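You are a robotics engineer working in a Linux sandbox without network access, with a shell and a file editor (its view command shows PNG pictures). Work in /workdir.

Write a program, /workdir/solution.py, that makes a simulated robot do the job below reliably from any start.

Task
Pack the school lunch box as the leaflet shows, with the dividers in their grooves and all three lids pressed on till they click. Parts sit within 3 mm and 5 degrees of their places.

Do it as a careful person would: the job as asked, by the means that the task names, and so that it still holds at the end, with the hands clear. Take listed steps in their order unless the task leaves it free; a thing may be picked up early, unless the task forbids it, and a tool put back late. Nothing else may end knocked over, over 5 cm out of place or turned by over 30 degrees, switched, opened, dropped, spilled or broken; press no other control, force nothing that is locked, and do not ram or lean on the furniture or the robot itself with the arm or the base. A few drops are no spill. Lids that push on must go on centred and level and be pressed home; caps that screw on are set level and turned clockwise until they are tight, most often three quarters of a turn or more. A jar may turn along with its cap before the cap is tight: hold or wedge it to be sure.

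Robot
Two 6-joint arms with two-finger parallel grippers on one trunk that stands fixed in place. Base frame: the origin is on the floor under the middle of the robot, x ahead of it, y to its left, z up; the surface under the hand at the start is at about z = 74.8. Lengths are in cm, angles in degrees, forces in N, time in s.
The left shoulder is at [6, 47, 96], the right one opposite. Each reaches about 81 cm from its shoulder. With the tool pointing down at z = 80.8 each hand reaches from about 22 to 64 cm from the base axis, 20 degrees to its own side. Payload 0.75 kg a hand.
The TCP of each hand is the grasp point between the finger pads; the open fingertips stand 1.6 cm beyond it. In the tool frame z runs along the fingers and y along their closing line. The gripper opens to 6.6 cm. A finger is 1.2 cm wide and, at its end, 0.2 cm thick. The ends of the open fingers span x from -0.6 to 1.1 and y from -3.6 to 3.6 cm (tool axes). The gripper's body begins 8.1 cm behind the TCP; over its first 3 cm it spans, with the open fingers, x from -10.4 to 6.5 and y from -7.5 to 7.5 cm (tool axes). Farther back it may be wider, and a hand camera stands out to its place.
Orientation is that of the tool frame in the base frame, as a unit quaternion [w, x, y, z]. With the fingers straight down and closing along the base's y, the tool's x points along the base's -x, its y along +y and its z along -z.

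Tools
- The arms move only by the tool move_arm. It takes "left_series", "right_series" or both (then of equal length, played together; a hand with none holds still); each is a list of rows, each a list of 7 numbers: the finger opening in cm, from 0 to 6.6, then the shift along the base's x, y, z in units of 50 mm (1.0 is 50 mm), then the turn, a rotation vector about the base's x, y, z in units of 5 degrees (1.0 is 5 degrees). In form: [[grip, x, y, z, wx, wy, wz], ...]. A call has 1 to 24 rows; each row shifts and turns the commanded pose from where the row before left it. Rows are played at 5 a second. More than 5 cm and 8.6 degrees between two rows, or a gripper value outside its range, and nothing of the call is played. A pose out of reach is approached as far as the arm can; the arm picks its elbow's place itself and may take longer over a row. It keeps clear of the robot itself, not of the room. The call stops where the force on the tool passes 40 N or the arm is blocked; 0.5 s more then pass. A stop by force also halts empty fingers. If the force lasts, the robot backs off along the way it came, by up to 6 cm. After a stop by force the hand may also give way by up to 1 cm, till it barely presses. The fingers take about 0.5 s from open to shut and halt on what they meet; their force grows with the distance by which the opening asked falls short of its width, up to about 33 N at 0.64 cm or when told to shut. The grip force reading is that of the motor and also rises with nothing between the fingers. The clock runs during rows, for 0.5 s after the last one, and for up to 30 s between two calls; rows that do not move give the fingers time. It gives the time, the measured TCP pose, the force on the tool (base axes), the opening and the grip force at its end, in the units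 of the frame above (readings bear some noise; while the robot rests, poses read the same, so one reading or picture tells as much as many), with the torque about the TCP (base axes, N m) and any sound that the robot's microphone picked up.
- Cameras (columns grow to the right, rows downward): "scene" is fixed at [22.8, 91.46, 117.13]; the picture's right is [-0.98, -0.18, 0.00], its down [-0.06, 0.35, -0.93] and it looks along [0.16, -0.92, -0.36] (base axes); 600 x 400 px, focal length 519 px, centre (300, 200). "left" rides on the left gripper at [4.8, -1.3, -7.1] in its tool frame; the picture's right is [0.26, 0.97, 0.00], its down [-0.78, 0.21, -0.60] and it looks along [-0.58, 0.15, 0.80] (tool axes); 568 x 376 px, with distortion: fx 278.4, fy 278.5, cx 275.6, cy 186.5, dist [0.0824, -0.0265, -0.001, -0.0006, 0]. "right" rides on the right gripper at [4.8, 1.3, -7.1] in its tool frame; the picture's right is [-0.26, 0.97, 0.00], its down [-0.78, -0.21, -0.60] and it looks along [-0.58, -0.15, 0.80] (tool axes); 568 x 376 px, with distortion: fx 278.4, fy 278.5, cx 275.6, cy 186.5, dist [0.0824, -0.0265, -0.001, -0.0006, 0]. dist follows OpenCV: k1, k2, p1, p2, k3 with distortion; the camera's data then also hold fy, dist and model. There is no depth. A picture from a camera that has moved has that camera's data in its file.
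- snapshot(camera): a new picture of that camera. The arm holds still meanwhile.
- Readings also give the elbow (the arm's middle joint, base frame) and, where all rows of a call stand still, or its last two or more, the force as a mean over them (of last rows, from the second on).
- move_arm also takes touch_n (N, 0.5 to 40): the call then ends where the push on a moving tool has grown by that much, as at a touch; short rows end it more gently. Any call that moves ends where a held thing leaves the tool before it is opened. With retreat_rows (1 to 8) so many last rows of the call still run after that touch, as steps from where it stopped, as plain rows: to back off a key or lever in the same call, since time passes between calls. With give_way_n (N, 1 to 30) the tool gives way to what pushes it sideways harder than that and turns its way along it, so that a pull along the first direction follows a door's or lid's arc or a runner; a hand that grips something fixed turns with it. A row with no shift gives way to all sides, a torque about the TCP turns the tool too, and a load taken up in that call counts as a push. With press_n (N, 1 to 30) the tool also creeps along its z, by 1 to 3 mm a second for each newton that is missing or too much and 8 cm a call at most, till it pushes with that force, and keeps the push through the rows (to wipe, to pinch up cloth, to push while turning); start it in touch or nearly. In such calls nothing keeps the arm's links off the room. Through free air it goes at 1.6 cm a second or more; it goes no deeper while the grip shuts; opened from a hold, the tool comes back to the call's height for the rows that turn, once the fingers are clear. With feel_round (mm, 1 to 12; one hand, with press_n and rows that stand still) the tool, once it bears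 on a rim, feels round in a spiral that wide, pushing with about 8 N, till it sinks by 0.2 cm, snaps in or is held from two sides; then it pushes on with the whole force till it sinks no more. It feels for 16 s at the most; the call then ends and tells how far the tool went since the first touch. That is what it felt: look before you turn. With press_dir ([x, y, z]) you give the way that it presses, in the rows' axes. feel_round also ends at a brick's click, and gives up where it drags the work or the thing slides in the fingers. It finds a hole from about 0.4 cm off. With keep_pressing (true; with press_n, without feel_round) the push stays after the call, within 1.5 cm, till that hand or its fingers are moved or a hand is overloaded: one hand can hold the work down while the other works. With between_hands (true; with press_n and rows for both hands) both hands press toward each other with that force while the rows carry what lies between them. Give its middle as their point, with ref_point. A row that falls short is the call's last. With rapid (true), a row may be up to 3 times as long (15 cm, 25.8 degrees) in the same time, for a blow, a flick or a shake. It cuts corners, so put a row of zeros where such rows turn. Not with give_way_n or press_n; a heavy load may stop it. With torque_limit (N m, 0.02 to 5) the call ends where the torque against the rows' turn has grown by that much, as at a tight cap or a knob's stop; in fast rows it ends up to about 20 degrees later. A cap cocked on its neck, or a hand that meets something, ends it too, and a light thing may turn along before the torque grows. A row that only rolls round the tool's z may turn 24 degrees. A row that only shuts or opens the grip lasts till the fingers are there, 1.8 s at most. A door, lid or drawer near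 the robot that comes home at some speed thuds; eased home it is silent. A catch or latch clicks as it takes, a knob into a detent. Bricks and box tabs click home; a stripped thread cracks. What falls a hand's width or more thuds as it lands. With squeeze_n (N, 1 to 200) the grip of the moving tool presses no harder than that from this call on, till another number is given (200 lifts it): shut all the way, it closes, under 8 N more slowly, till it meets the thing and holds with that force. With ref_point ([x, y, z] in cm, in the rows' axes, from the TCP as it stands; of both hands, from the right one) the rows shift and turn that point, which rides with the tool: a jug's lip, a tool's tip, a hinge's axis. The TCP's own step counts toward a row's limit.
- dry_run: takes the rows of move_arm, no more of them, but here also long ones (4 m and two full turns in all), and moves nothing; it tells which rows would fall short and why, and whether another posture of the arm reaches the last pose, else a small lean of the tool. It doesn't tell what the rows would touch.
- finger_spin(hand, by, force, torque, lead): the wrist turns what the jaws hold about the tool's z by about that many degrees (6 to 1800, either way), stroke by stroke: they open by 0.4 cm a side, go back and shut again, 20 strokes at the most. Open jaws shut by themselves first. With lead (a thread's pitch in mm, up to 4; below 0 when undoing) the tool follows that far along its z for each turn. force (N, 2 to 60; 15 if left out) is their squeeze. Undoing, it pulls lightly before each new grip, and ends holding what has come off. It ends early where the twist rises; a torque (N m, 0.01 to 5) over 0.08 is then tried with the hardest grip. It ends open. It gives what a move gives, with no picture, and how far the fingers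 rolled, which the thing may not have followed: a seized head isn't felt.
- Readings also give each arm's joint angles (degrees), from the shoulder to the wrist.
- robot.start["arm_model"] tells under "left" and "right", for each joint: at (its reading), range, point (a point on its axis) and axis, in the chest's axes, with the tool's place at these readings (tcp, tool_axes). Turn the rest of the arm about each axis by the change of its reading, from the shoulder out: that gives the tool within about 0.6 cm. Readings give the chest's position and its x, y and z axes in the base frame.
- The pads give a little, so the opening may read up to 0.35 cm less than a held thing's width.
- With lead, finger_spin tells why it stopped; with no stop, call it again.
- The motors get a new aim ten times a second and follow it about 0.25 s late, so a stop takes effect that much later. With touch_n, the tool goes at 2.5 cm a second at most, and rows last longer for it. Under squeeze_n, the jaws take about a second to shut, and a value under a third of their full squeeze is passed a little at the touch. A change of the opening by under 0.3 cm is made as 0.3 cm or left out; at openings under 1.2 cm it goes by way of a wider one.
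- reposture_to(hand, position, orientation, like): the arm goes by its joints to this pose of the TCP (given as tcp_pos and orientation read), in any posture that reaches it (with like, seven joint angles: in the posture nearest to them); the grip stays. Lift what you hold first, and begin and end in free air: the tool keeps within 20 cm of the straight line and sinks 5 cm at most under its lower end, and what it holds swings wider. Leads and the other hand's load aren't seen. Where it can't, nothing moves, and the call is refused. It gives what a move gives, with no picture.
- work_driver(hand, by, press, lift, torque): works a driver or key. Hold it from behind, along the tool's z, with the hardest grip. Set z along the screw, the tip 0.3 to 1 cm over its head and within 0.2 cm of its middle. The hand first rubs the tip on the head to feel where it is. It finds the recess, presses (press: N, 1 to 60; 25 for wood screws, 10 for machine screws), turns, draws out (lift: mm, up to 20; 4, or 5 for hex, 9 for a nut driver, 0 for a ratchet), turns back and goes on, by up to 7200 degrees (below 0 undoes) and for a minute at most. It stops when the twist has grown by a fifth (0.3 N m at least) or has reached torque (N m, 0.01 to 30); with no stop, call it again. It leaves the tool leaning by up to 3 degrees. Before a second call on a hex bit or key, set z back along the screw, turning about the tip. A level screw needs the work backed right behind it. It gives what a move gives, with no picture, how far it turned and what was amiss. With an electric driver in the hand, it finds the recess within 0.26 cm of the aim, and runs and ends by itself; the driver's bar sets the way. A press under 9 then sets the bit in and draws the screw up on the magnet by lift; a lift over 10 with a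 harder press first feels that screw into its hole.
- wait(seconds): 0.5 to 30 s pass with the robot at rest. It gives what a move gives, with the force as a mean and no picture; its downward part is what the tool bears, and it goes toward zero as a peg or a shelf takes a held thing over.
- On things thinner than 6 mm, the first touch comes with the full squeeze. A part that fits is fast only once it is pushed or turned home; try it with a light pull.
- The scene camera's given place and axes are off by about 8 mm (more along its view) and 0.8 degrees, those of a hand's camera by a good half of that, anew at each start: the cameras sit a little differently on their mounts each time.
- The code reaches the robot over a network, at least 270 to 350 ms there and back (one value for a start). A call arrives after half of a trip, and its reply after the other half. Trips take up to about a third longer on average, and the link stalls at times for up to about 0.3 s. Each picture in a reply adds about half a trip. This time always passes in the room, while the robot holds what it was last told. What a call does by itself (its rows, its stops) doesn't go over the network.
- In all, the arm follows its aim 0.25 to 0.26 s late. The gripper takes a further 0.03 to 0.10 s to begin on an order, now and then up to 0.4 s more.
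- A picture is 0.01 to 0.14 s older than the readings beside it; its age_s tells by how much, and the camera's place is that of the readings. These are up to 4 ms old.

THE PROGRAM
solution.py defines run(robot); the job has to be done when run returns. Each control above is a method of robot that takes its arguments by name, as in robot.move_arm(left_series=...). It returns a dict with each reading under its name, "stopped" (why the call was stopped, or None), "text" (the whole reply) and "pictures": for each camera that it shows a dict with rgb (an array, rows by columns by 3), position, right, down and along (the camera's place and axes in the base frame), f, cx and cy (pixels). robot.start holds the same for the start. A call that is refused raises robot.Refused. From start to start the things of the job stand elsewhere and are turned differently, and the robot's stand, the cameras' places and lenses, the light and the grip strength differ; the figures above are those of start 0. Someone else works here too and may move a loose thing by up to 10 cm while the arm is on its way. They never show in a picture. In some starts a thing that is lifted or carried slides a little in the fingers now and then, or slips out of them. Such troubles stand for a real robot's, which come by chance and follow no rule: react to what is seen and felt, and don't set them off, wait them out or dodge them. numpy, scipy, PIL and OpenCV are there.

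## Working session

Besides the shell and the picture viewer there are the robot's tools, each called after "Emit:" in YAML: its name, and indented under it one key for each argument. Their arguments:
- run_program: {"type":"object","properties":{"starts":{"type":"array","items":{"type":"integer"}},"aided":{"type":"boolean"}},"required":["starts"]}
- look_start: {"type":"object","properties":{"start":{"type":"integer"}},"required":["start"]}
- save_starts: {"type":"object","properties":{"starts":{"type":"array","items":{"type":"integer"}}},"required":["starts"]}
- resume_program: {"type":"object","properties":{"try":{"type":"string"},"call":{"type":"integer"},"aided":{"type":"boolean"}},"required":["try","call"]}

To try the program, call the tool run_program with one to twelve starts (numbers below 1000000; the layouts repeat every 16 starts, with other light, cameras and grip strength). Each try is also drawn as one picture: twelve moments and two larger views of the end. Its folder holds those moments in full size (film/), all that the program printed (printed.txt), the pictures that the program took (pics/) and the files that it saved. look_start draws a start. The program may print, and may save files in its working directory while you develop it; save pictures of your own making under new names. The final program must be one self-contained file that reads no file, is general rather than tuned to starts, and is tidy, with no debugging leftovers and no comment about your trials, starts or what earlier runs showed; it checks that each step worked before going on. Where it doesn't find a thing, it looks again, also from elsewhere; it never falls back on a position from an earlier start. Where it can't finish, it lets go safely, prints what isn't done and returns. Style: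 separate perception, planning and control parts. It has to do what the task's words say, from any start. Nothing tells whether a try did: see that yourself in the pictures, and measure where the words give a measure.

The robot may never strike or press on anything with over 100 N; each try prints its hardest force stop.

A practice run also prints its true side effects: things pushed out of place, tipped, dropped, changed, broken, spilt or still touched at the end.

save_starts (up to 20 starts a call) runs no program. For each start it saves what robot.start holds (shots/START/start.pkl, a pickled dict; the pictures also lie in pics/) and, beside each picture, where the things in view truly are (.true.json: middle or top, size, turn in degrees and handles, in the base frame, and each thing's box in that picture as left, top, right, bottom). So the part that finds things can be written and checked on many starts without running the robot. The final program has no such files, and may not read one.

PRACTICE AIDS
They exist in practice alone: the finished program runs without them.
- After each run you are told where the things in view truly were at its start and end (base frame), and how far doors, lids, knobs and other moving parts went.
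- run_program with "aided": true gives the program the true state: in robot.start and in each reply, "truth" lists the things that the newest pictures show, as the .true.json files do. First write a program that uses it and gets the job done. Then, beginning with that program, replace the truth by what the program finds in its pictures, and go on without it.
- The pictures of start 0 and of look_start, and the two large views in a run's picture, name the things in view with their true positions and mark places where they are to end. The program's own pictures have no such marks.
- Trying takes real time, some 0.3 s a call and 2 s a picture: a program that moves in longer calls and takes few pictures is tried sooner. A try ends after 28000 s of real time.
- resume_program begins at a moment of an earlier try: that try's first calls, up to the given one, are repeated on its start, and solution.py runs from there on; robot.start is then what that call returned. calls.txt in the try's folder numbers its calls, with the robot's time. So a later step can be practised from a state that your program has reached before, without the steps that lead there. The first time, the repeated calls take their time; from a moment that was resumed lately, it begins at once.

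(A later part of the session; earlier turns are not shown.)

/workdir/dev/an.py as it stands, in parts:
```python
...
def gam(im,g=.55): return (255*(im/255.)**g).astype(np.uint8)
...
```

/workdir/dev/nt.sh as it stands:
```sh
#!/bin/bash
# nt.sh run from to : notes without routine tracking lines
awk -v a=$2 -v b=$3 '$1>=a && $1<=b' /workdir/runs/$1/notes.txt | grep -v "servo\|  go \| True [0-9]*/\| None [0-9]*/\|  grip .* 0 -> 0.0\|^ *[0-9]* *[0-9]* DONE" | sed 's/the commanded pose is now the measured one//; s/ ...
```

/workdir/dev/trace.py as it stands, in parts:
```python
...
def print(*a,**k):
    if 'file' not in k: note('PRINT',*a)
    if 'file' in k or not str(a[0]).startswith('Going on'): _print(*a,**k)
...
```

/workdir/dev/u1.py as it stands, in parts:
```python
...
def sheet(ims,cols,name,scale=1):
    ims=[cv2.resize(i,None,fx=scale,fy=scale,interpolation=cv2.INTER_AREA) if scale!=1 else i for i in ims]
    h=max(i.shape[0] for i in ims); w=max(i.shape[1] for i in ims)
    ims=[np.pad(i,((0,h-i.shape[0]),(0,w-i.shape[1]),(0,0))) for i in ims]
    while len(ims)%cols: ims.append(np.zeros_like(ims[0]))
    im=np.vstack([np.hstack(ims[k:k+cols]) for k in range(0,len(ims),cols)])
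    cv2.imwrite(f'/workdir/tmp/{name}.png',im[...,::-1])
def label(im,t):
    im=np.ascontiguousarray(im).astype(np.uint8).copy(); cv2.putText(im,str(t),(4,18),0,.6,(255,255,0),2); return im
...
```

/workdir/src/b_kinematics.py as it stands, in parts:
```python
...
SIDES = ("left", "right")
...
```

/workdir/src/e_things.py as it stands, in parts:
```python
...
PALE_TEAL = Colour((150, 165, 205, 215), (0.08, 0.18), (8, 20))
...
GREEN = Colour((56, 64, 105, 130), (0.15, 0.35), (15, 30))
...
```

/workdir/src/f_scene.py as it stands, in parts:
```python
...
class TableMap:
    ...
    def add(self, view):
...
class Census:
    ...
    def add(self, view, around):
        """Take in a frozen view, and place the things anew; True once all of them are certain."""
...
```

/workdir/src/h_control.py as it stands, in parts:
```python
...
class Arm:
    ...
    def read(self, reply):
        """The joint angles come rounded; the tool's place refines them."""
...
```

View /workdir/tmp/a.png

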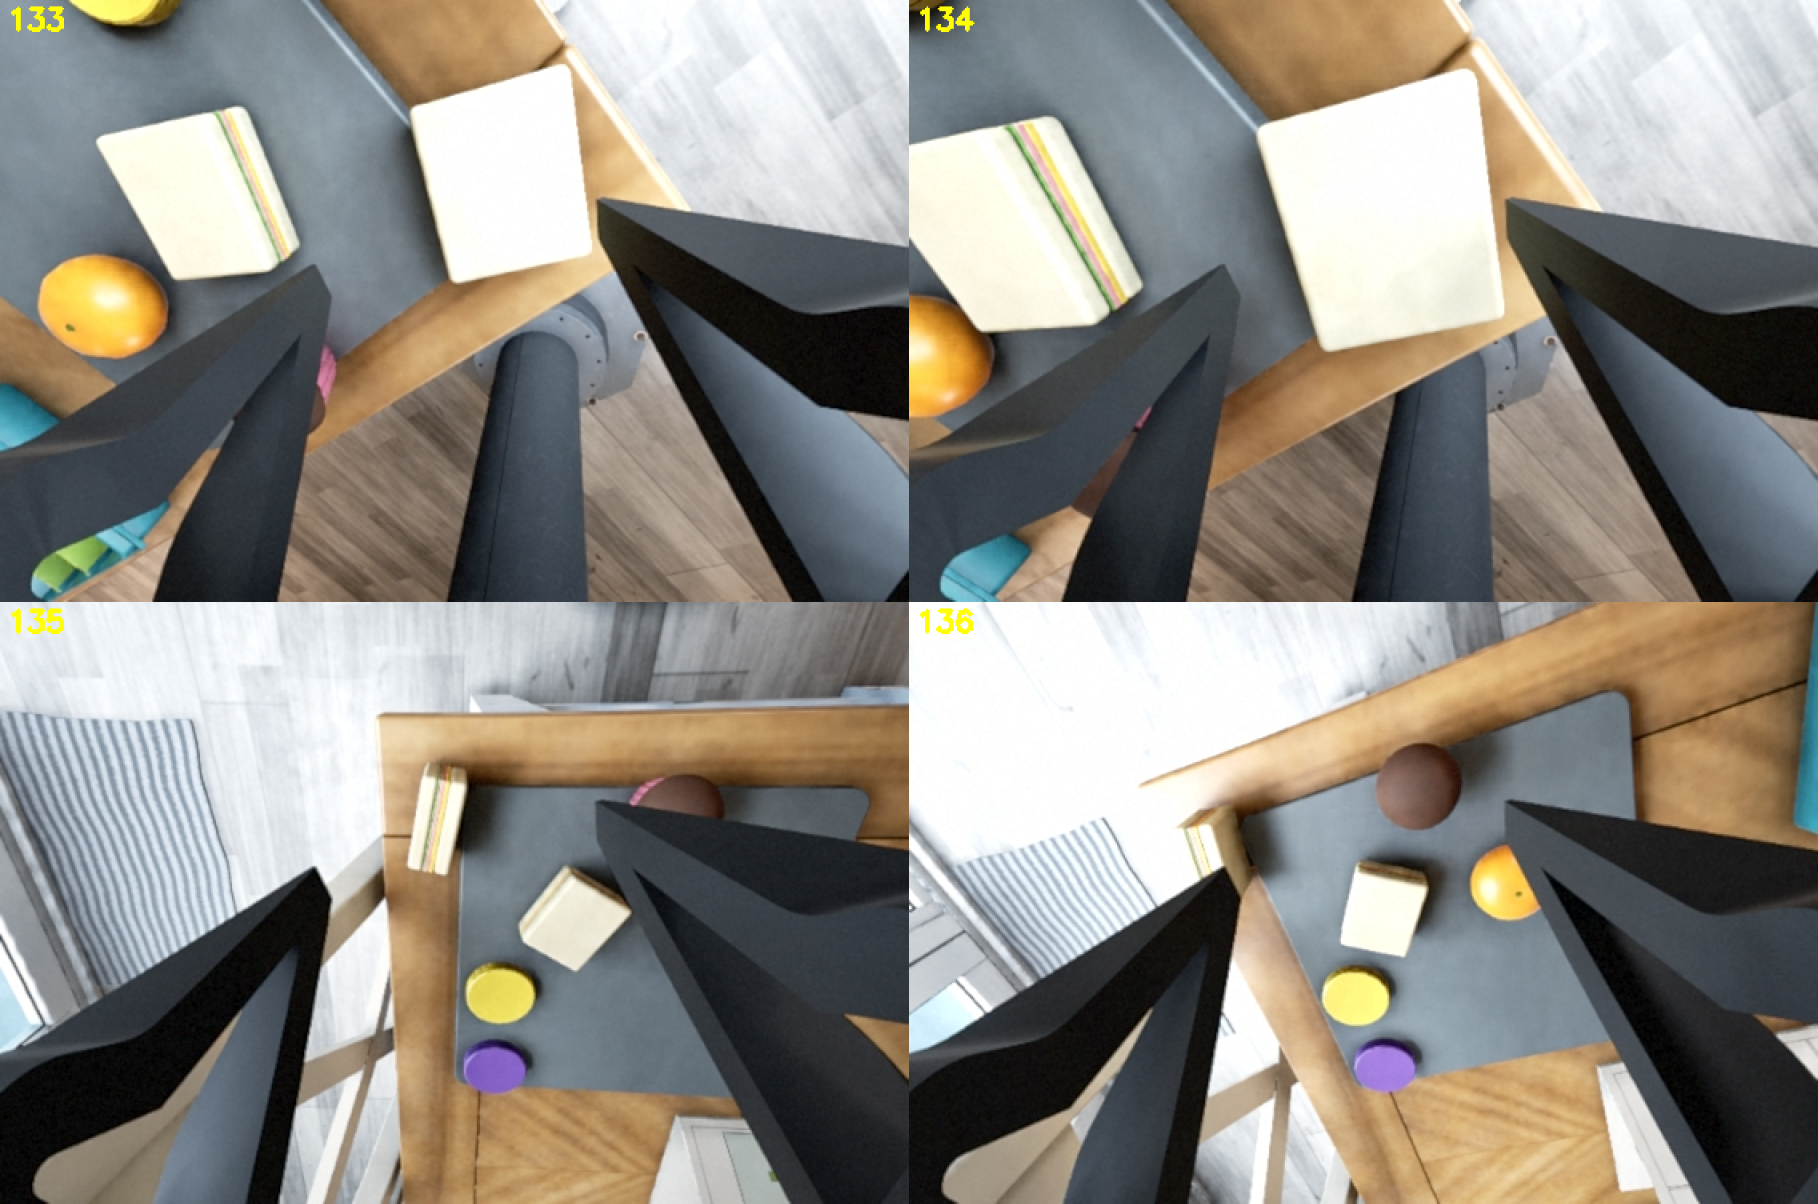

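```bash
cd /workdir; awk '$1>=43 && $1<=153' runs/018_start79/notes.txt | grep -v "  go " | sed 's/  */ /g' | cut -c1-190 | head -70; grep -l "slipped" runs/*/notes.txt
```

```text
 43 282 found 38 []
 43 282 move_to satsuma P[ 44.5 -27. 76. ] <right c0.0 at[0.45 0. ] y0 l-0 t45,30>
 43 282 take satsuma <right c0.0 at[0.45 0. ] y0 l-0 t45,30>
 49 305 grip right 0 -> 5.15 6.1
 50 308 #40 r satsuma True 92/135 v1.00 true [-15.9 -10.5 4. ] foot 2.0 y-120 t0 est [-15.89 -10.44 4.22] y43.5 t0.6
 50 308 set_down right goal[ 44.5 -27. 76. ] 2.0
 51 311 REPLY stopped in row 6 (right hand): the held thing left the tool; the commanded pose is now the measured one
 51 311 anchor
 52 312 !! set_down Trouble('the satsuma slipped out of the fingers')
 52 312 !! move_to Trouble('the satsuma slipped out of the fingers')
 52 312 PRINT Going on after a mishap: the satsuma slipped out of the fingers.
 52 312 look_for [satsuma] [ 30.72 -16.94 82.56]
 56 326 found 44 []
 56 326 move_to satsuma P[ 44.5 -27. 76. ] <right c0.0 at[0.45 0. ] y0 l-0 t60,30>
 56 326 take satsuma <right c0.0 at[0.45 0. ] y0 l-0 t60,30>
 61 344 grip right 0 -> 5.23 3.8
 62 346 #46 r satsuma True 91/140 v1.00 true [-15.9 -10.5 4. ] foot 2.0 y-120 t0 est [-15.94 -10.47 4.2 ] y60.7 t0.3
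 62 346 set_down right goal[ 44.5 -27. 76. ] 2.0
 65 356 #47 r satsuma True 100/128 v0.93 true [ -2.1 -20.4 9.9] foot 7.6 y-152 t4 est [ -2.09 -20.42 10.27] y30.2 t0.7
 70 370 move_to purple pot P[ 48.5 -46. 76. ] <right c0.1 at[0.35 0. ] y0 l5 t60,0>
 70 370 take purple pot <right c0.1 at[0.35 0. ] y0 l5 t60,0>
 75 384 grip right 0 -> 5.38 31.1
 76 387 #50 r purple pot True 137/138 v0.88 true [-15.8 3.9 4.4] foot 1.9 y-99 t0 est [-15.84 3.88 4.51] y59.5 t0.4
 76 387 set_down right goal[ 48.5 -46. 76. ] 2.0
 77 390 REPLY heard: thud, thud, thud | stopped in row 5 (right hand): the held thing left the tool; the commanded pose is now the measured one
 77 390 anchor
 78 391 !! set_down Trouble('the purple pot slipped out of the fingers')
 78 391 !! move_to Trouble('the purple pot slipped out of the fingers')
 78 391 PRINT Going on after a mishap: the purple pot slipped out of the fingers.
 78 391 look_for [purple pot] [30.78 -2.41 82.29]
 82 405 #52 l sandwich None 23/38 v1.00 
 82 405 #52 l yellow pot lid False 11/21 v0.81 
 86 422 #54 l sandwich None 20/38 v1.00 
 87 425 #55 r sandwich None 25/47 v0.85 
 88 430 #56 l short divider False 16/31 v1.00 
 97 472 #65 l sandwich False 17/37 v0.97 
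 112 546 found 79 [('purple pot', 0)]
 112 546 drag P[36.5 -2.38 74.8 ]
 118 564 grip right 0 -> 0.66 31.0
 127 596 INSPECT lunch box true [36.3, -2.3] 0 est [36.55 -2.5 ] -0.3
 127 596 take long divider <left c1.6 at[-2.02 0. ] y0 l15 t0,0>
 129 603 #83 adopt long divider m1.04 [38.9 28.76 76. ] y-90 t0 [39.0, 28.8, 78.0]
 138 624 grip left 0 -> 0.2 30.8
 139 627 #85 l long divider True 72/73 v0.49 true [ 2.9 31. 5.3] foot 3.2 y1 t1 est [ 2.34 31.14 5.29] y-89.0 t1.3
 139 627 slot_in left goal[0. 3.6 0.33]
 144 645 #86 l long divider True 74/74 v0.50 true [ 0.5 4.3 10.6] foot 7.8 y90 t6 est [ 0.41 4.05 10.91] y0.8 t5.7
 144 645 #87 r long divider True 87/91 v1.33 true [ 0.5 4.3 10.6] foot 7.8 y90 t6 est [ 0.45 4.08 10.79] y1.0 t6.2
 145 649 #88 l long divider True 73/73 v0.49 true [0.3 4.1 8. ] foot 5.3 y90 t6 est [0.22 3.78 8.17] y0.3 t5.5
 145 649 #89 r long divider True 84/87 v1.31 true [0.3 4.1 8. ] foot 5.3 y90 t6 est [0.23 3.81 8.15] y0.4 t5.5
 146 652 #90 l long divider True 73/73 v0.49 true [0.2 4.2 7.9] foot 5.2 y90 t6 est [0.18 3.91 8.06] y0.5 t5.6
 146 652 #91 r long divider True 86/87 v1.31 true [0.2 4.2 8. ] foot 5.2 y90 t6 est [0.17 3.93 8.06] y0.6 t5.6
 147 656 #92 l long divider True 73/73 v0.49 true [0.2 4.2 7.8] foot 5.1 y89 t5 est [0.09 3.92 7.92] y0.3 t5.4
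 147 656 #93 r long divider True 86/87 v1.31 true [0.2 4.2 7.8] foot 5.1 y89 t5 est [0.1 3.93 7.91] y0.3 t5.4
 148 659 #94 l long divider True 73/73 v0.49 true [0.1 4.2 7.8] foot 5.1 y89 t5 est [0.05 3.9 7.96] y0.2 t5.4
 148 659 #95 r long divider True 85/87 v1.31 true [0.1 4.2 7.9] foot 5.1 y89 t5 est [0.05 3.91 7.96] y0.2 t5.4
 149 662 #96 l long divider True 73/73 v0.49 true [0.1 4.1 7.9] foot 5.1 y89 t5 est [0.02 3.77 8.04] y0.1 t5.4
 149 662 #97 r long divider True 87/88 v1.31 true [0.1 4.1 7.9] foot 5.2 y89 t5 est [0. 3.78 8.02] y0.1 t5.4
 150 666 #98 l long divider True 73/73 v0.49 true [0.1 4.1 8. ] foot 5.3 y89 t5 est [0.06 3.85 8.12] y0.2 t5.3
 150 666 #99 r long divider True 88/88 v1.31 true [0.1 4.1 8. ] foot 5.3 y89 t5 est [0.06 3.85 8.13] y0.2 t5.3
 151 669 #100 l long divider True 74/74 v0.50 true [0. 4.1 7.8] foot 5.1 y89 t6 est [-0.02 3.86 7.93] y0.2 t5.5
 151 669 #101 r long divider True 86/87 v1.31 true [0. 4.1 7.8] foot 5.1 y89 t6 est [-0.03 3.86 7.93] y0.2 t5.6
 152 672 !! slot_in Trouble("the long divider can't be lined up with its place")
 152 672 PRINT Going on after a mishap: the long divider can't be lined up with its place.
 152 672 slot_in left goal[0. 3.6 0.33]
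runs/018_start79/notes.txt
```

```bash
cd /workdir; ls runs/018_start79/pics | head -8; ls runs/018_start79/pics | wc -l; grep -h "left the tool" runs/*/notes.txt runs/*/calls.txt runs/*/printed.txt 2>/dev/null | cut -c1-150 | head; grep -l "left the tool" runs/*/*.txt; ls runs | wc -l; for d in runs/0*; do [ -f $d/notes.txt ] && grep -c "LETGO" $d/notes.txt; done | awk '{s+=$1} END {print s}'
```

```text
000_left.json
000_left.png
000_right.json
000_right.png
000_scene.json
000_scene.png
005_left.json
005_left.png
320
 188   682   REPLY stopped in row 6 (right hand): the held thing left the tool; the commanded pose is now the measured one
 188   682  !! set_down Trouble('the right arm was stopped: stopped in row 6 (right hand): the held thing left the tool; the commanded pose is now the
 188   682 !! move_to Trouble('the right arm was stopped: stopped in row 6 (right hand): the held thing left the tool; the commanded pose is now the m
 188   682 PRINT Going on after a mishap: the right arm was stopped: stopped in row 6 (right hand): the held thing left the tool; the commanded pose i
 619  2201  REPLY stopped in row 7 (left hand): the held thing left the tool; the commanded pose is now the measured one
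 619  2201 !! shift Trouble('the left arm was stopped: stopped in row 7 (left hand): the held thing left the tool; the commanded pose is now the measu
 619  2201 PRINT Going on after a mishap: the left arm was stopped: stopped in row 7 (left hand): the held thing left the tool; the commanded pose is 
  51   311   REPLY stopped in row 6 (right hand): the held thing left the tool; the commanded pose is now the measured one
  77   390   REPLY heard: thud, thud, thud | stopped in row 5 (right hand): the held thing left the tool; the commanded pose is now the measured one
Going on after a mishap: the right arm was stopped: stopped in row 6 (right hand): the held thing left the tool; the commanded pose is now the measure
runs/011_start1/notes.txt
runs/011_start1/printed.txt
runs/018_start79/notes.txt
67
401
```

```bash
cd /workdir; ls runs/018_start79/pics | grep png | sed -n 50,66p | tr '\n' ' '; python3 - <<'E'
exec(open('/workdir/dev/u1.py').read())
import glob
fs=sorted(glob.glob('/workdir/runs/018_start79/pics/*.png'))[3:]
sheet([label(gam(cv2.imread(fs[i])[...,::-1],.8),i) for i in (49,50,51,52,53,54)],3,'a')
E
```

```text
136_right.png 141_right.png 150_right.png 152_right.png 156_right.png 162_right.png 165_left.png 168_right.png 172_left.png 174_right.png 176_left.png 178_right.png 180_left.png 183_right.png 185_left.png 187_right.png 189_right.png 
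```

View /workdir/tmp/a.png

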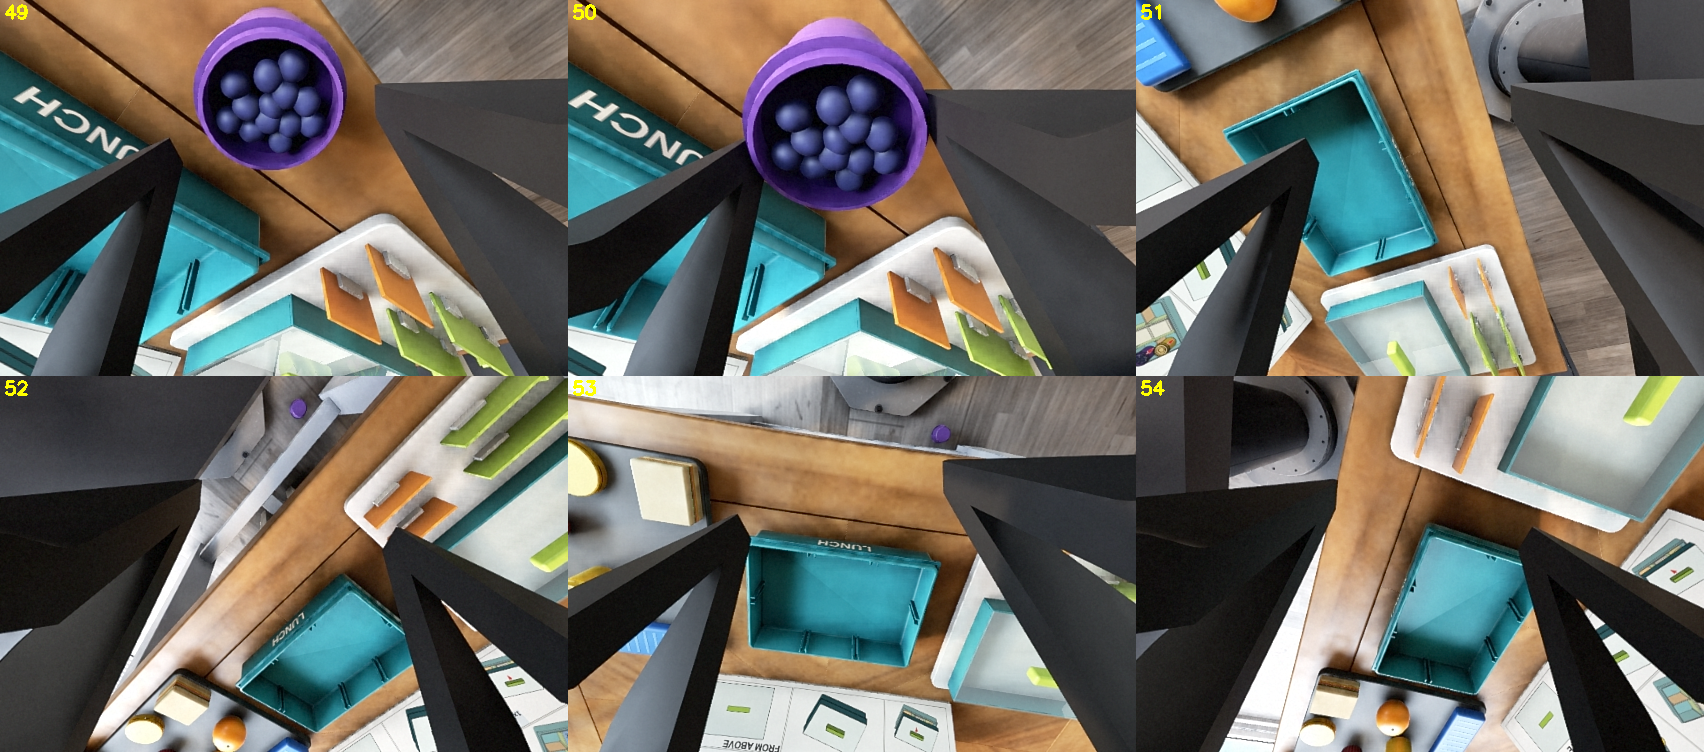

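```bash
cd /workdir; cat src/d_pictures.py; cat dev/stub.py | head -40
```

```text
# =============================================================================
# Perception: fitting outlines to pictures
# =============================================================================
class Colour:
    """A soft test of hue, saturation and brightness: each rises, holds and falls over four values."""

    def __init__(self, hue, saturation, brightness):
        self.limits = [hue] + [tuple(limits) + (300, 301)[:4 - len(limits)] for limits in (saturation, brightness)]

    def __call__(self, hsv):
        middle = np.mean(self.limits[0])
        hue = wrap(hsv[..., 0] - middle) + middle
        hue, saturation, brightness = [np.interp(value, limits, [0, 1, 1, 0]) for value, limits
                                       in zip((hue, hsv[..., 1], hsv[..., 2]), self.limits)]
        return np.maximum(hue, np.interp(hsv[..., 1], [0.05, 0.12], [1, 0])) * saturation * brightness


class Picture:
    """A picture with its lens model."""

    def __init__(self, data):
        self.data = data
        self.rgb = np.asarray(data["rgb"])[..., :3].astype(np.float32)
        self.size = np.array(self.rgb.shape[1::-1])
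        self.focal = np.array([data["f"], data.get("fy", data["f"])], float)
        self.centre = np.array([data["cx"], data["cy"]], float) - 0.5
        self.lens = np.array(data.get("dist", np.zeros(5)), float)
        u, _, vt = np.linalg.svd(np.stack([data["right"], data["down"], data["along"]], 1))
        self.given = pose(data["position"], u @ vt)
        smooth = cv2.GaussianBlur(self.rgb, (0, 0), 0.8)
        self.hsv, self.tones = cv2.cvtColor(smooth, cv2.COLOR_RGB2HSV), np.sqrt(smooth)
        palest = smooth.min(-1)
        self.glare = (palest > max(0.93 * np.percentile(palest, 99.5), 200)).astype(np.float32)
        self.masks = {}

    def pixels(self, points):
        """Where points in the camera's frame show."""
        flat = points[..., :2] / np.maximum(points[..., 2:], 0.05)
        x, y = flat[..., 0], flat[..., 1]
        k1, k2, p1, p2, _ = self.lens
        r2 = np.minimum(x * x + y * y, 2.5)
        gain = 1 + k1 * r2 + k2 * r2 * r2
        bent = np.stack([x * gain + 2 * p1 * x * y + p2 * (r2 + 2 * x * x),
                         y * gain + 2 * p2 * x * y + p1 * (r2 + 2 * y * y)], -1)
        return bent * self.focal + self.centre

    def rays(self, pixels):
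        """Directions in the camera's frame, of unit depth."""
        flat = (np.asarray(pixels, float) - self.centre) / self.focal
        depth = np.ones_like(flat[..., :1])
        for _ in range(4):
            flat = flat + (pixels - self.pixels(np.concatenate([flat, depth], -1))) / self.focal / 1.04
        return np.concatenate([flat, depth], -1)

    def inside(self, pixels, margin=3):
        return ((pixels > margin) & (pixels < self.size - 1 - margin)).all(-1)

    def mask(self, colour):
        if colour not in self.masks:
            self.masks[colour] = colour(self.hsv).astype(np.float32)
        return self.masks[colour]


def sample(image, pixels):
    """An image's values between its pixels."""
    spots = pixels.reshape(len(pixels), -1, 2).astype(np.float32)
    values = cv2.remap(image, spots[..., 0], spots[..., 1], cv2.INTER_LINEAR, borderMode=cv2.BORDER_REPLICATE)
    return values.reshape(pixels.shape[:-1] + image.shape[2:])


def hidden(rays, depths, screens):
    """Which rays meet a screen before that depth. A screen is (the camera's pose in its frame, solids)."""
    result = np.zeros(rays.shape[:-1], bool)
    for camera, solids in screens:
        directions = rays @ camera[:3, :3].T
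        for solid in solids:
            result |= solid.entry(camera[:3, 3], directions) < depths
    return result


def silhouette(picture, solids, seen, spacing=4.0):
    """Evenly spaced points on the solids' outlines, and the outlines' directions there."""
    points, tangents = [np.zeros((0, 3))], [np.zeros((0, 3))]
    for solid in solids:
        corners = apply(seen, solid.corners)
        flat = corners[:, :2] / np.maximum(corners[:, 2:], 0.5)
        order = cv2.convexHull(flat.astype(np.float32), returnPoints=False).ravel()
        a, b = order, np.roll(order, -1)
        ahead = (corners[a, 2] > 0.5) & (corners[b, 2] > 0.5)
        if not ahead.any():
            continue
        a, b = a[ahead], b[ahead]
        lengths = np.linalg.norm(flat[a] - flat[b], axis=1) * picture.focal[0]
        ends = np.cumsum(lengths)
        at = np.arange(spacing / 2, min(ends[-1], 2e4), spacing)
        edge = np.searchsorted(ends, at)
        share = 1 - (ends[edge] - at) / lengths[edge]
        a, b = a[edge], b[edge]
        share = share * corners[a, 2] / (share * corners[a, 2] + (1 - share) * corners[b, 2])
        tangents.append(solid.corners[b] - solid.corners[a])
        points.append(solid.corners[a] + share[:, None] * tangents[-1])
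    return np.vstack(points), np.vstack(tangents)


def in_view(picture, points, tangents, solids, seen, screens, margin=3):
    """Those outline points that nothing hides, with their pixels and outward normals."""
    ahead = apply(seen, points)
    pixels = picture.pixels(ahead)
    along = picture.pixels(apply(seen, points + 1e-3 * tangents)) - pixels
    normals = np.c_[along[:, 1], -along[:, 0]] / (np.linalg.norm(along, axis=1, keepdims=True) + 1e-12)
    keep = np.flatnonzero(picture.inside(pixels, margin))
    beyond = picture.rays(pixels[keep, None] + normals[keep, None] * np.array([[0.7], [3.0]]))
    keep = keep[~hidden(beyond, np.inf, [(inverse(seen), solids)]).any(1)]
    around = picture.rays(pixels[keep, None] + 4 * np.array([[1, 0], [-1, 0], [0, 1], [0, -1]]))
    keep = keep[~hidden(around, ahead[keep, 2:] - 0.15, screens).any(1)]
    return points[keep], pixels[keep], normals[keep]


def find_edges(picture, colour, pixels, normals, reach):
    """How far along each normal the colour ends, to a fraction of a pixel; nan where it doesn't."""
    offsets = np.arange(-reach - 3, reach + 3.01)
    line = pixels[:, None] + normals[:, None] * offsets[:, None]
    like, tones = sample(picture.mask(colour), line), sample(picture.tones, line)
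    inner, outer = np.maximum(like[:, :-6], like[:, 1:-5]), np.minimum(like[:, 6:], like[:, 5:-1])
    step = np.linalg.norm(tones[:, 1:-5] + tones[:, 2:-4] - tones[:, 5:-1] - tones[:, 4:-2], axis=-1) / 2
    score = step / (step + 1.2) * np.sqrt(inner) * (1 - 0.65 * outer)
    best = np.argmax(score * (1 - 0.35 * np.abs(offsets[3:-3]) / reach), 1)
    edge = offsets[3:-3][best]
    across = np.arange(-3, 3.01, 0.5)
    beside = np.c_[-normals[:, 1], normals[:, 0]][:, None, None] * np.array([[-1.2], [0], [1.2]])
    for _ in range(2):
        line = pixels[:, None] + normals[:, None] * (edge[:, None] + across)[..., None]
        shades = sample(picture.rgb, line[:, :, None] + beside).mean(2)
        near, far = shades[:, 1:4].mean(1, keepdims=True), shades[:, -4:-1].mean(1, keepdims=True)
        cover = ((shades - far) * (near - far)).sum(-1) / (((near - far) ** 2).sum(-1) + 1e-6)
        edge = edge + np.clip(np.clip(cover, 0, 1)[:, 2:-2].sum(1) / 2 - 2.25, -1, 1)
    return np.where(score[np.arange(len(best)), best] > 0.25, edge, np.nan)


def edge_slopes(picture, seen, points, normals):
    """How far outline points move along their normals for a step of the pose."""
    pixels = picture.pixels(apply(seen, points))
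    moved = [picture.pixels(apply(seen @ nudge(1e-3 * step), points)) for step in np.eye(6)]
    return np.stack([((other - pixels) * normals).sum(1) * 1e3 for other in moved], 1)


class Fit:
    """The pose, in the camera's frame, at which outlines best lie on the edges of their colours.

    outlines(pose) lists a colour, points, pixels and normals for each part in view.
    Where glare has washed the colour out, no edge is expected."""

    def __init__(self, picture, outlines, guess, spread):
        self.pose, self.expected, self.matched = guess, 0, 0
        self.information, self.pull = np.zeros((6, 6)), np.zeros(6)
        parts = outlines(guess)
        if sum(len(part[1]) for part in parts) < 8:
            return
        slopes = np.vstack([edge_slopes(picture, guess, points, normals) for _, points, _, normals in parts])
        widest = 2.5 * np.sqrt(np.percentile(((slopes @ spread) * slopes).sum(1), 80))
        prior = np.linalg.inv(spread)
        for reach in [r for r in (36, 26, 18, 12, 8) if r < 1.4 * widest] + [6, 4, 3, 3]:
            self.refine(picture, parts, reach, prior, step_of(inverse(guess) @ self.pose))
            parts = outlines(self.pose)

    def refine(self, picture, parts, reach, prior, so_far):
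        self.expected, self.matched = sum(len(part[1]) for part in parts), 0
        if self.expected < 8:
            return
        edges = np.concatenate([find_edges(picture, colour, pixels, normals, reach)
                                for colour, _, pixels, normals in parts])
        slopes = np.vstack([edge_slopes(picture, self.pose, points, normals) for _, points, _, normals in parts])
        washed = sample(picture.glare, np.vstack([pixels - 3 * normals for _, _, pixels, normals in parts])) > 0.5
        self.expected -= int((washed & np.isnan(edges)).sum())
        slopes, edges = slopes[np.isfinite(edges)], edges[np.isfinite(edges)]
        step, scale = np.zeros(6), max(reach / 4, 0.75)
        for tolerance in np.array([3, 3, 1, 1, 1, 1]) * scale:
            weights = 0.3 / scale ** 2 / (1 + ((edges - slopes @ step) / tolerance) ** 2) ** 2
            self.information = slopes.T @ (slopes * weights[:, None])
            step = np.linalg.solve(self.information + prior, slopes.T @ (weights * edges) - prior @ so_far)
        misses = edges - slopes @ step
        self.pose, self.pull = self.pose @ nudge(step), slopes.T @ (weights * misses)
        self.matched = int((np.abs(misses) < 1.5).sum())

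    @property
    def share(self):
        return self.matched / max(self.expected, 1)

    def measurement(self, guess):
        """Rows and values of unit noise that measure the step from a guess to the true pose."""
        values, vectors = np.linalg.eigh(self.information)
        roots, vectors = np.sqrt(values[values > 1e-4]), vectors[:, values > 1e-4]
        rows = (vectors * roots).T
        return rows, rows @ step_of(inverse(guess) @ self.pose) + vectors.T @ self.pull / roots
exec(open('/workdir/dev/an.py').read())
import re,ast,time
NAMES={'lunch box':'teal lunch box','sandwich':'sandwich quarter','purple pot':'purple snack pot','yellow pot':'yellow snack pot','muffin':'chocolate muffin','box lid':'lunch box lid'}
def layouts():
    out={}
    for l in open('/workdir/truths.txt'):
        m=re.match(r'== start (\d+)',l)
        if m: cur=out[int(m[1])]=[]; continue
        m=re.match(r'\s+(.*?)\s+(\[.*?\]) (\[.*?\]) (\S+) (\S+)',l)
        if m: cur.append((m[1],ast.literal_eval(m[2]),ast.literal_eval(m[3]),float(m[4]),float(m[5])))
    return out
class R: 
    start=pickle.load(open('/workdir/shots/0/start.pkl','rb')); Refused=KeyError
def make(n,lay):
    job=Job(R); sc=job.scene; lay=list(lay)
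    b=[t for t in lay if t[0]=='teal lunch box'][0]; bx,by=b[1][:2]
    for m,name,dy in zip(sc.mats,('white draining board','grey snack board'),(30,-30)):
        t=[t for t in lay if t[0]==name]
        m.local=flat_pose(*t[0][1][:2],TABLE,t[0][3]+90) if t else flat_pose(bx,by+dy,TABLE); m.sightings=1
        if not t and dy>0:
            l=[t for t in lay if t[0]=='lunch box lid']
            if l: m.local=flat_pose(*l[0][1][:2],TABLE,wrap(l[0][3]+90,180))@flat_pose(-5.2,0,0)
    sc.near_edge=bx-19.7; sc.far_edge=bx+17.5
    for th in sc.things:
        t=[t for t in lay if t[0]==NAMES.get(th.kind.name,th.kind.name)]
        if not t: print('  missing',th.kind.name); continue
        t=t[0]; lay.remove(t); yaw=t[3]+(0 if th.kind is BOX_LID else 90)
        if th.kind is LONG_DIVIDER: yaw=t[3]-90
        P=flat_pose(*t[1][:2],t[1][2]-t[2][2]/2,yaw)
        if t[4]>3:
            c=[r for r,s in sc.rests(th.kind,P) if s is Scene.LEANING]
            if c: P=c[0]
        th.local=P; th.sightings=3
    H=job.handler; log=[]
    def g(gr): y,l=yaw_and_lean(gr.hold); return f'{gr.side[0]}{gr.cost:.0f}/l{-l[1]:.0f}'
    def take(thing,grasp,lift=2):
        hand=sc.hands[grasp.side]; hand.held=thing; log.append(f'{thing.kind.name}:{g(grasp)}'); return True
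    def set_down(arm,goal,over=0):
        t=arm.hand.held; arm.hand.held=None; t.parent,t.local=goal.base,goal.local
        if not goal.base: log[-1]+=f'->ASIDE{goal.pose[:2,3]}'
```

```bash
cd /workdir; bash dev/nt.sh 018_start88 0 70 160 | head -30; echo; bash dev/nt.sh 018_start90 120 175 160 | head -20; echo; bash dev/nt.sh 018_start77 35 62 160; echo;  bash dev/nt.sh 018_start76 55 85 200
```

```text
 3 11 #0 adopt lunch box m0.96 [45.26 2.88 74.8 ] y0 t0 [46.2, 3.8, 77.1]
 3 11 calibrate left
 7 26 fingers True [ 0.48 0.16 0.66 -0.22 -0.01 0.12]
 8 31 offsets [-0.27 -0.52 0.31 1.68 -0.28 -2.86] true [46.2, 3.8] 0 est [46.65 4.33] 2.0
 8 31 calibrate right
 13 52 fingers True [-0.33 -0.2 -0.85 -0.01 -0.13 0.23]
 14 55 offsets [-0.2 -0.72 0.95 0.94 -0.18 -2.3 ] true [46.2, 3.8] 0 est [45.6 4.03] 1.6
 20 80 mat [46. 34.5] 0 1.16
 20 80 mat [ 46.5 -26. ] 0 1.14
 20 80 mats True edges 27.5 64.0 [[46.2, 33.8, 76.0], [46.2, -26.2, 75.4]]
 42 288 found 38 [('box lid', 0)]
 42 288 move_to purple pot P[ 48.5 -16. 76. ] <right c0.2 at[0.25 0. ] y0 l10 t60,30>
 42 288 take purple pot <right c0.2 at[0.25 0. ] y0 l10 t60,30>
 47 308 grip right 0 -> 5.33 32.5
 48 311 set_down right goal[ 48.5 -16. 76. ] 2.0
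 55 332 drag P[36.5 -0.19 74.8 ]
 62 350 grip left 0 -> 0.65 33.4
 70 375 INSPECT lunch box true [36.5, 0.0] 0 est [36.52 0.16] 0.4
 70 375 take long divider <left c1.1 at[-1.93 0. ] y0 l10 t0,0>

 124 462 ends [-0.07 -0.01 2.77 -0.07 -0.04 2.75] true [0. 7. 5.1] foot 3.0 y0 t1 est [-0. 7.18 5.14] y-89.7 t0.6
 125 466 LETGO short divider fall 0.00 true [0. 7.1 2.5] foot 0.4 y0 t1 est [0.05 7.2 2.51] y-89.8 t0.9
 132 487 INSPECT short divider true [0. 7.1 2.4] foot 0.4 y0 t0 est [0.14 7.2 2.38] y-89.6 t0.1
 132 487 PRINT Going on after a mishap: the short divider can't be reached.
 132 487 drag P[41.5 -2.06 74.8 ]
 141 512 grip left 0 -> 0.66 21.1
 148 532 INSPECT lunch box true [41.3, -2.4] 0 est [41.82 -2.26] 0.6
 148 532 take short divider <left c8.3 at[-0.39 0. ] y0 l45 t180,180>
 156 553 grip left 0 -> 0.19 20.8
 157 556 slot_in left goal[ 0. -7.12 0.33]
 167 597 ends [0.12 0.04 2.25 0.12 0. 2.27] true [-0.02 -7. 4.6 ] foot 2.6 y1 t0 est [ 0.03 -7.24 4.64] y-89.7 t0.2
 168 600 LETGO short divider fall 0.00 true [-0.02 -7.1 2.5 ] foot 0.4 y1 t0 est [ 0.11 -7.31 2.47] y-89.5 t0.2
 175 622 INSPECT short divider true [-0.02 -7.1 2.4 ] foot 0.4 y1 t0 est [ 0.13 -7.3 2.39] y-89.6 t0.1
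 175 622 take freezer block <right c15.4 at[-1.58 0. ] y0 l25 t0,0>

 41 184 drag P[36. 4.72 74.8 ]
 49 206 !! drag Trouble("the lunch box isn't where it should be")
 49 206 PRINT Going on after a mishap: the lunch box isn't where it should be.
 49 206 look_for [lunch box] [46.08 8.75 74.76]
 54 223 found 30 []
 54 223 drag P[36. 4.71 74.8 ]
 59 240 grip left 0 -> 0.67 25.2

 55 216 #27 adopt long divider m1.01 [48.76 44.1 76. ] y-89 t0 [49.0, 43.8, 78.0]
 62 233 grip left 0 -> 0.2 24.5
 63 236 slot_in left goal[0. 3.6 0.33]
 71 266 ends [ 0.34 0.2 1.83 0.55 -0.06 4.29] true [-0.63 3.78 5.5 ] foot 2.3 y90 t9 est [0.11 3.65 5.47] y1.0 t9.5
 71 266 !! slot_in Trouble('the long divider missed its grooves')
 71 266 PRINT Going on after a mishap: the long divider missed its grooves.
 71 266 slot_in left goal[0. 3.6 0.33]
 81 298 ends [0.21 0.1 2.68 0.21 0.09 2.69] true [-0.03 3.8 5.1 ] foot 3.0 y89 t0 est [0.21 3.69 5.06] y0.0 t0.2
 82 303 LETGO long divider fall 0.00 true [-0.03 3.8 2.5 ] foot 0.4 y88 t0 est [0.25 3.66 2.47] y-0.0 t0.3
```

```bash
cd /workdir; python3 - <<'E'
exec(open('/workdir/dev/u1.py').read())
import glob
fs=sorted(glob.glob('/workdir/runs/018_start88/pics/*.png'))[3:]
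ims=[]
for i in (11,13,15,17,19,21):
    im=cv2.imread(fs[i])[...,::-1]
    hsv=cv2.cvtColor(cv2.GaussianBlur(im.astype(np.float32),(0,0),.8),cv2.COLOR_RGB2HSV)
    m=np.dstack([GREEN(hsv),PALE_TEAL(hsv),PALE_TEAL(hsv)])*255
    ims+=[label(im,i)]
sheet(ims,3,'a')
E
```

```text
(no output)
```

View /workdir/tmp/a.png

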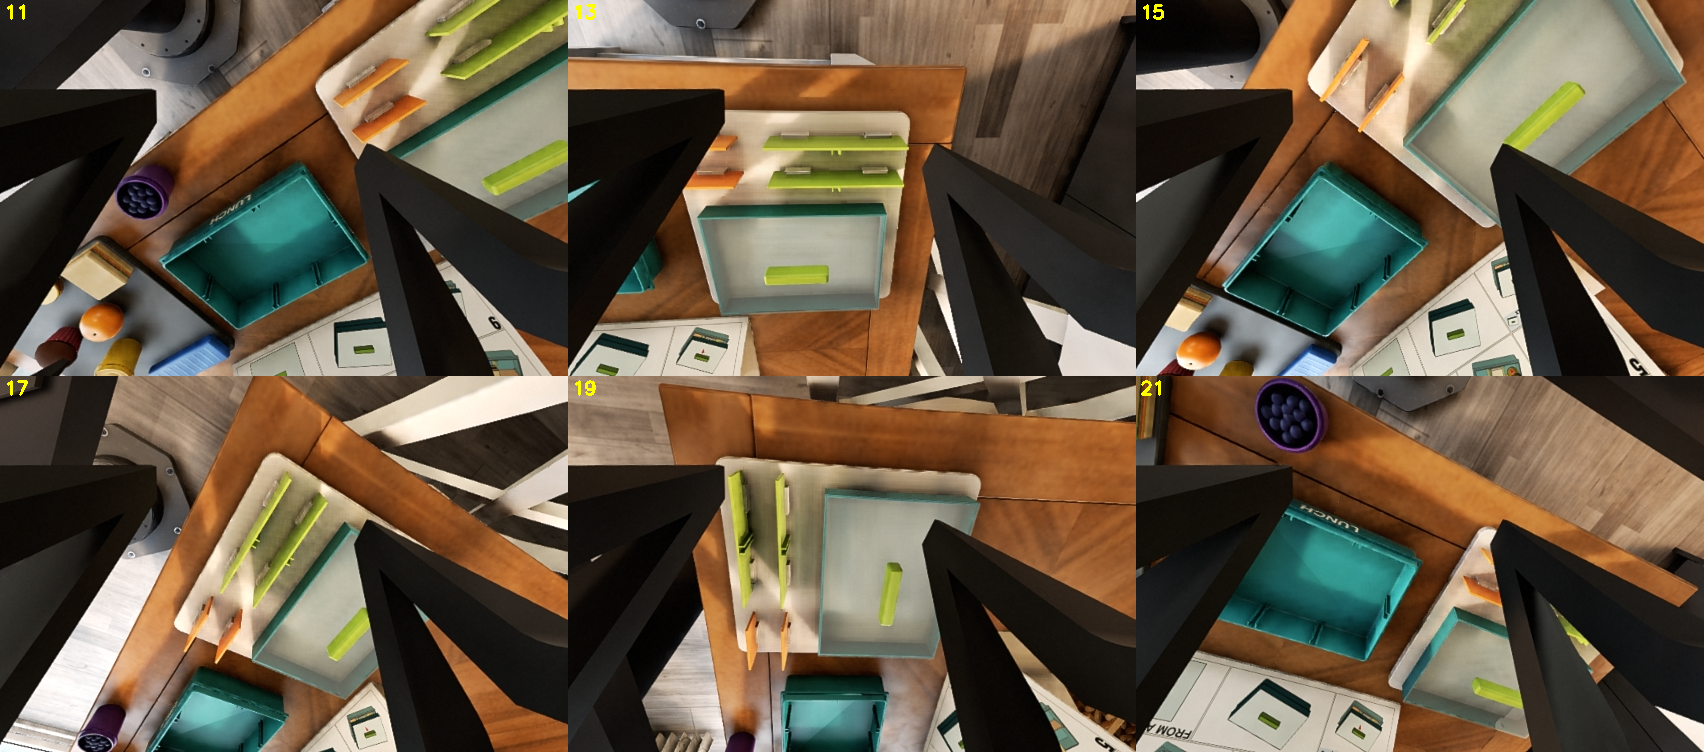

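```bash
cd /workdir; cat > dev/wb.py <<'E'
exec(open('/workdir/dev/u1.py').read())
import glob,json
def white(ims):
    px=np.vstack([im[::4,::4].reshape(-1,3) for im in ims]).astype(float)
    px=px[px.max(1)<248]
    sat=1-px.min(1)/np.maximum(px.max(1),1)
    px=px[sat<.35]; px=px[px.sum(1)>np.percentile(px.sum(1),80)]
    return np.median(px/px[:,1:2],0),np.median(px[:,1])
seen=set()
for d in sorted(glob.glob('/workdir/runs/01[0-9]_*')):
    st=d.split('start')[1]
    if st in seen: continue
    fs=sorted(glob.glob(d+'/pics/*.png'),key=lambda f:int(os.path.basename(f).split('_')[0]))[3:23]
    if len(fs)<12: continue
    seen.add(st); out=[]
    for side in SIDES:
        ims=[cv2.imread(f)[...,::-1] for f in fs if side in f][:6]
        w,g=white(ims); 
        px=np.vstack([im[::4,::4].reshape(-1,3) for im in ims]).astype(np.float32); hsv=cv2.cvtColor(px[None],cv2.COLOR_RGB2HSV)[0]
        t=hsv[(abs(hsv[:,0]-180)<35)&(hsv[:,1]>.45)&(hsv[:,2]>50)]
        out.append(f'{w[0]:.2f} {w[2]:.2f} g{g:.0f} teal {np.median(t[:,0]):.0f} s{np.median(t[:,1]):.2f}')
    print(st,' | '.join(out))
E
python3 dev/wb.py
```

```text
5 0.98 1.00 g217 teal 186 s0.69 | 0.99 1.00 g192 teal 187 s0.71
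0 1.01 0.98 g211 teal 186 s0.72 | 1.02 0.96 g200 teal 185 s0.73
1 0.99 0.97 g226 teal 178 s0.67 | 1.00 0.96 g225 teal 178 s0.67
10 0.98 1.01 g205 teal 191 s0.72 | 0.99 1.00 g201 teal 190 s0.80
12 1.02 0.99 g221 teal 190 s0.71 | 1.00 0.99 g225 teal 190 s0.75
13 0.97 0.96 g214 teal 185 s0.71 | 1.00 0.97 g227 teal 184 s0.73
15 1.00 1.01 g212 teal 192 s0.70 | 1.02 1.00 g215 teal 191 s0.78
2 0.94 1.00 g225 teal 184 s0.69 | 1.00 0.97 g230 teal 183 s0.67
9 1.04 0.91 g210 teal 176 s0.66 | 1.02 0.94 g213 teal 180 s0.73
32 0.98 0.99 g209 teal 186 s0.69 | 1.00 0.99 g225 teal 186 s0.73
33 1.03 0.96 g209 teal 183 s0.69 | 1.00 0.98 g217 teal 186 s0.72
34 1.03 0.95 g215 teal 183 s0.65 | 1.03 0.96 g205 teal 184 s0.72
35 1.00 0.95 g219 teal 186 s0.72 | 0.99 0.98 g219 teal 188 s0.76
36 0.98 0.99 g204 teal 188 s0.75 | 0.96 0.99 g217 teal 188 s0.78
37 1.01 0.99 g215 teal 188 s0.71 | 0.98 1.00 g184 teal 189 s0.72
38 1.00 0.99 g218 teal 189 s0.72 | 1.01 0.99 g198 teal 189 s0.79
39 1.02 0.99 g204 teal 187 s0.69 | 0.99 0.99 g227 teal 187 s0.72
40 1.02 0.96 g205 teal 186 s0.71 | 0.98 0.99 g207 teal 189 s0.77
41 1.01 0.99 g212 teal 190 s0.65 | 0.96 1.01 g218 teal 191 s0.79
42 1.00 0.99 g210 teal 189 s0.69 | 1.02 0.95 g212 teal 186 s0.77
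43 0.97 0.98 g202 teal 187 s0.71 | 0.95 1.00 g221 teal 187 s0.76
44 1.06 0.96 g218 teal 182 s0.64 | 1.10 0.89 g187 teal 177 s0.71
45 1.00 0.99 g196 teal 190 s0.73 | 0.98 1.00 g201 teal 190 s0.79
46 1.03 0.95 g217 teal 182 s0.67 | 0.97 1.01 g231 teal 188 s0.75
47 1.03 0.96 g222 teal 184 s0.68 | 1.01 0.99 g205 teal 187 s0.74
48 0.99 0.96 g233 teal 181 s0.64 | 1.00 0.96 g224 teal 180 s0.68
49 1.01 0.98 g225 teal 185 s0.68 | 1.00 0.99 g206 teal 187 s0.74
51 1.00 0.98 g217 teal 186 s0.68 | 0.97 0.99 g226 teal 187 s0.72
54 1.00 0.98 g209 teal 185 s0.68 | 0.99 0.98 g228 teal 186 s0.73
56 0.98 0.99 g207 teal 187 s0.73 | 1.00 0.96 g203 teal 186 s0.77
57 1.00 1.00 g229 teal 190 s0.70 | 1.00 1.00 g210 teal 189 s0.73
58 1.03 0.96 g223 teal 183 s0.65 | 1.00 0.95 g214 teal 183 s0.74
59 0.97 1.01 g209 teal 190 s0.72 | 0.99 0.99 g211 teal 188 s0.74
60 1.00 1.00 g215 teal 191 s0.76 | 1.00 0.99 g213 teal 190 s0.80
65 0.96 1.01 g227 teal 188 s0.72 | 0.97 1.00 g220 teal 188 s0.73
67 1.04 0.96 g215 teal 184 s0.65 | 0.99 0.98 g207 teal 186 s0.74
72 1.00 0.98 g206 teal 187 s0.72 | 1.00 0.95 g211 teal 185 s0.76
74 0.99 0.99 g214 teal 188 s0.69 | 0.97 1.01 g212 teal 190 s0.78
75 1.09 0.94 g169 teal 183 s0.67 | 1.02 0.97 g216 teal 185 s0.70
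76 1.02 0.96 g222 teal 181 s0.69 | 1.02 0.95 g222 teal 181 s0.67
77 0.98 0.98 g226 teal 184 s0.71 | 1.00 0.97 g221 teal 184 s0.73
79 1.00 0.99 g231 teal 189 s0.69 | 0.98 0.99 g228 teal 189 s0.78
83 0.99 0.96 g226 teal 185 s0.72 | 1.00 0.93 g217 teal 183 s0.76
88 1.04 0.94 g213 teal 176 s0.67 | 1.01 0.94 g215 teal 177 s0.69
90 1.04 0.96 g217 teal 185 s0.69 | 0.99 0.98 g217 teal 187 s0.77
```

```bash
cd /workdir; python3 - <<'E'
exec(open('/workdir/dev/u1.py').read())
import glob
fs=sorted(glob.glob('/workdir/runs/018_start88/pics/*.png'))[3:]
ims=[]
for k in (1,1.18):
  for i in (13,15,19):
    im=cv2.imread(fs[i])[...,::-1].astype(np.float32)
    g=np.array([k**-.6,1,k],np.float32); im=im*g/(1+(g-1)*im/255)
    hsv=cv2.cvtColor(cv2.GaussianBlur(im.astype(np.float32),(0,0),.8),cv2.COLOR_RGB2HSV)
    m=np.dstack([GREEN(hsv),PALE_TEAL(hsv),PALE_TEAL(hsv)])*255
    ims+=[label(.6*m+.4*im,i)]
sheet(ims,3,'a')
E
```

```text
(no output)
```

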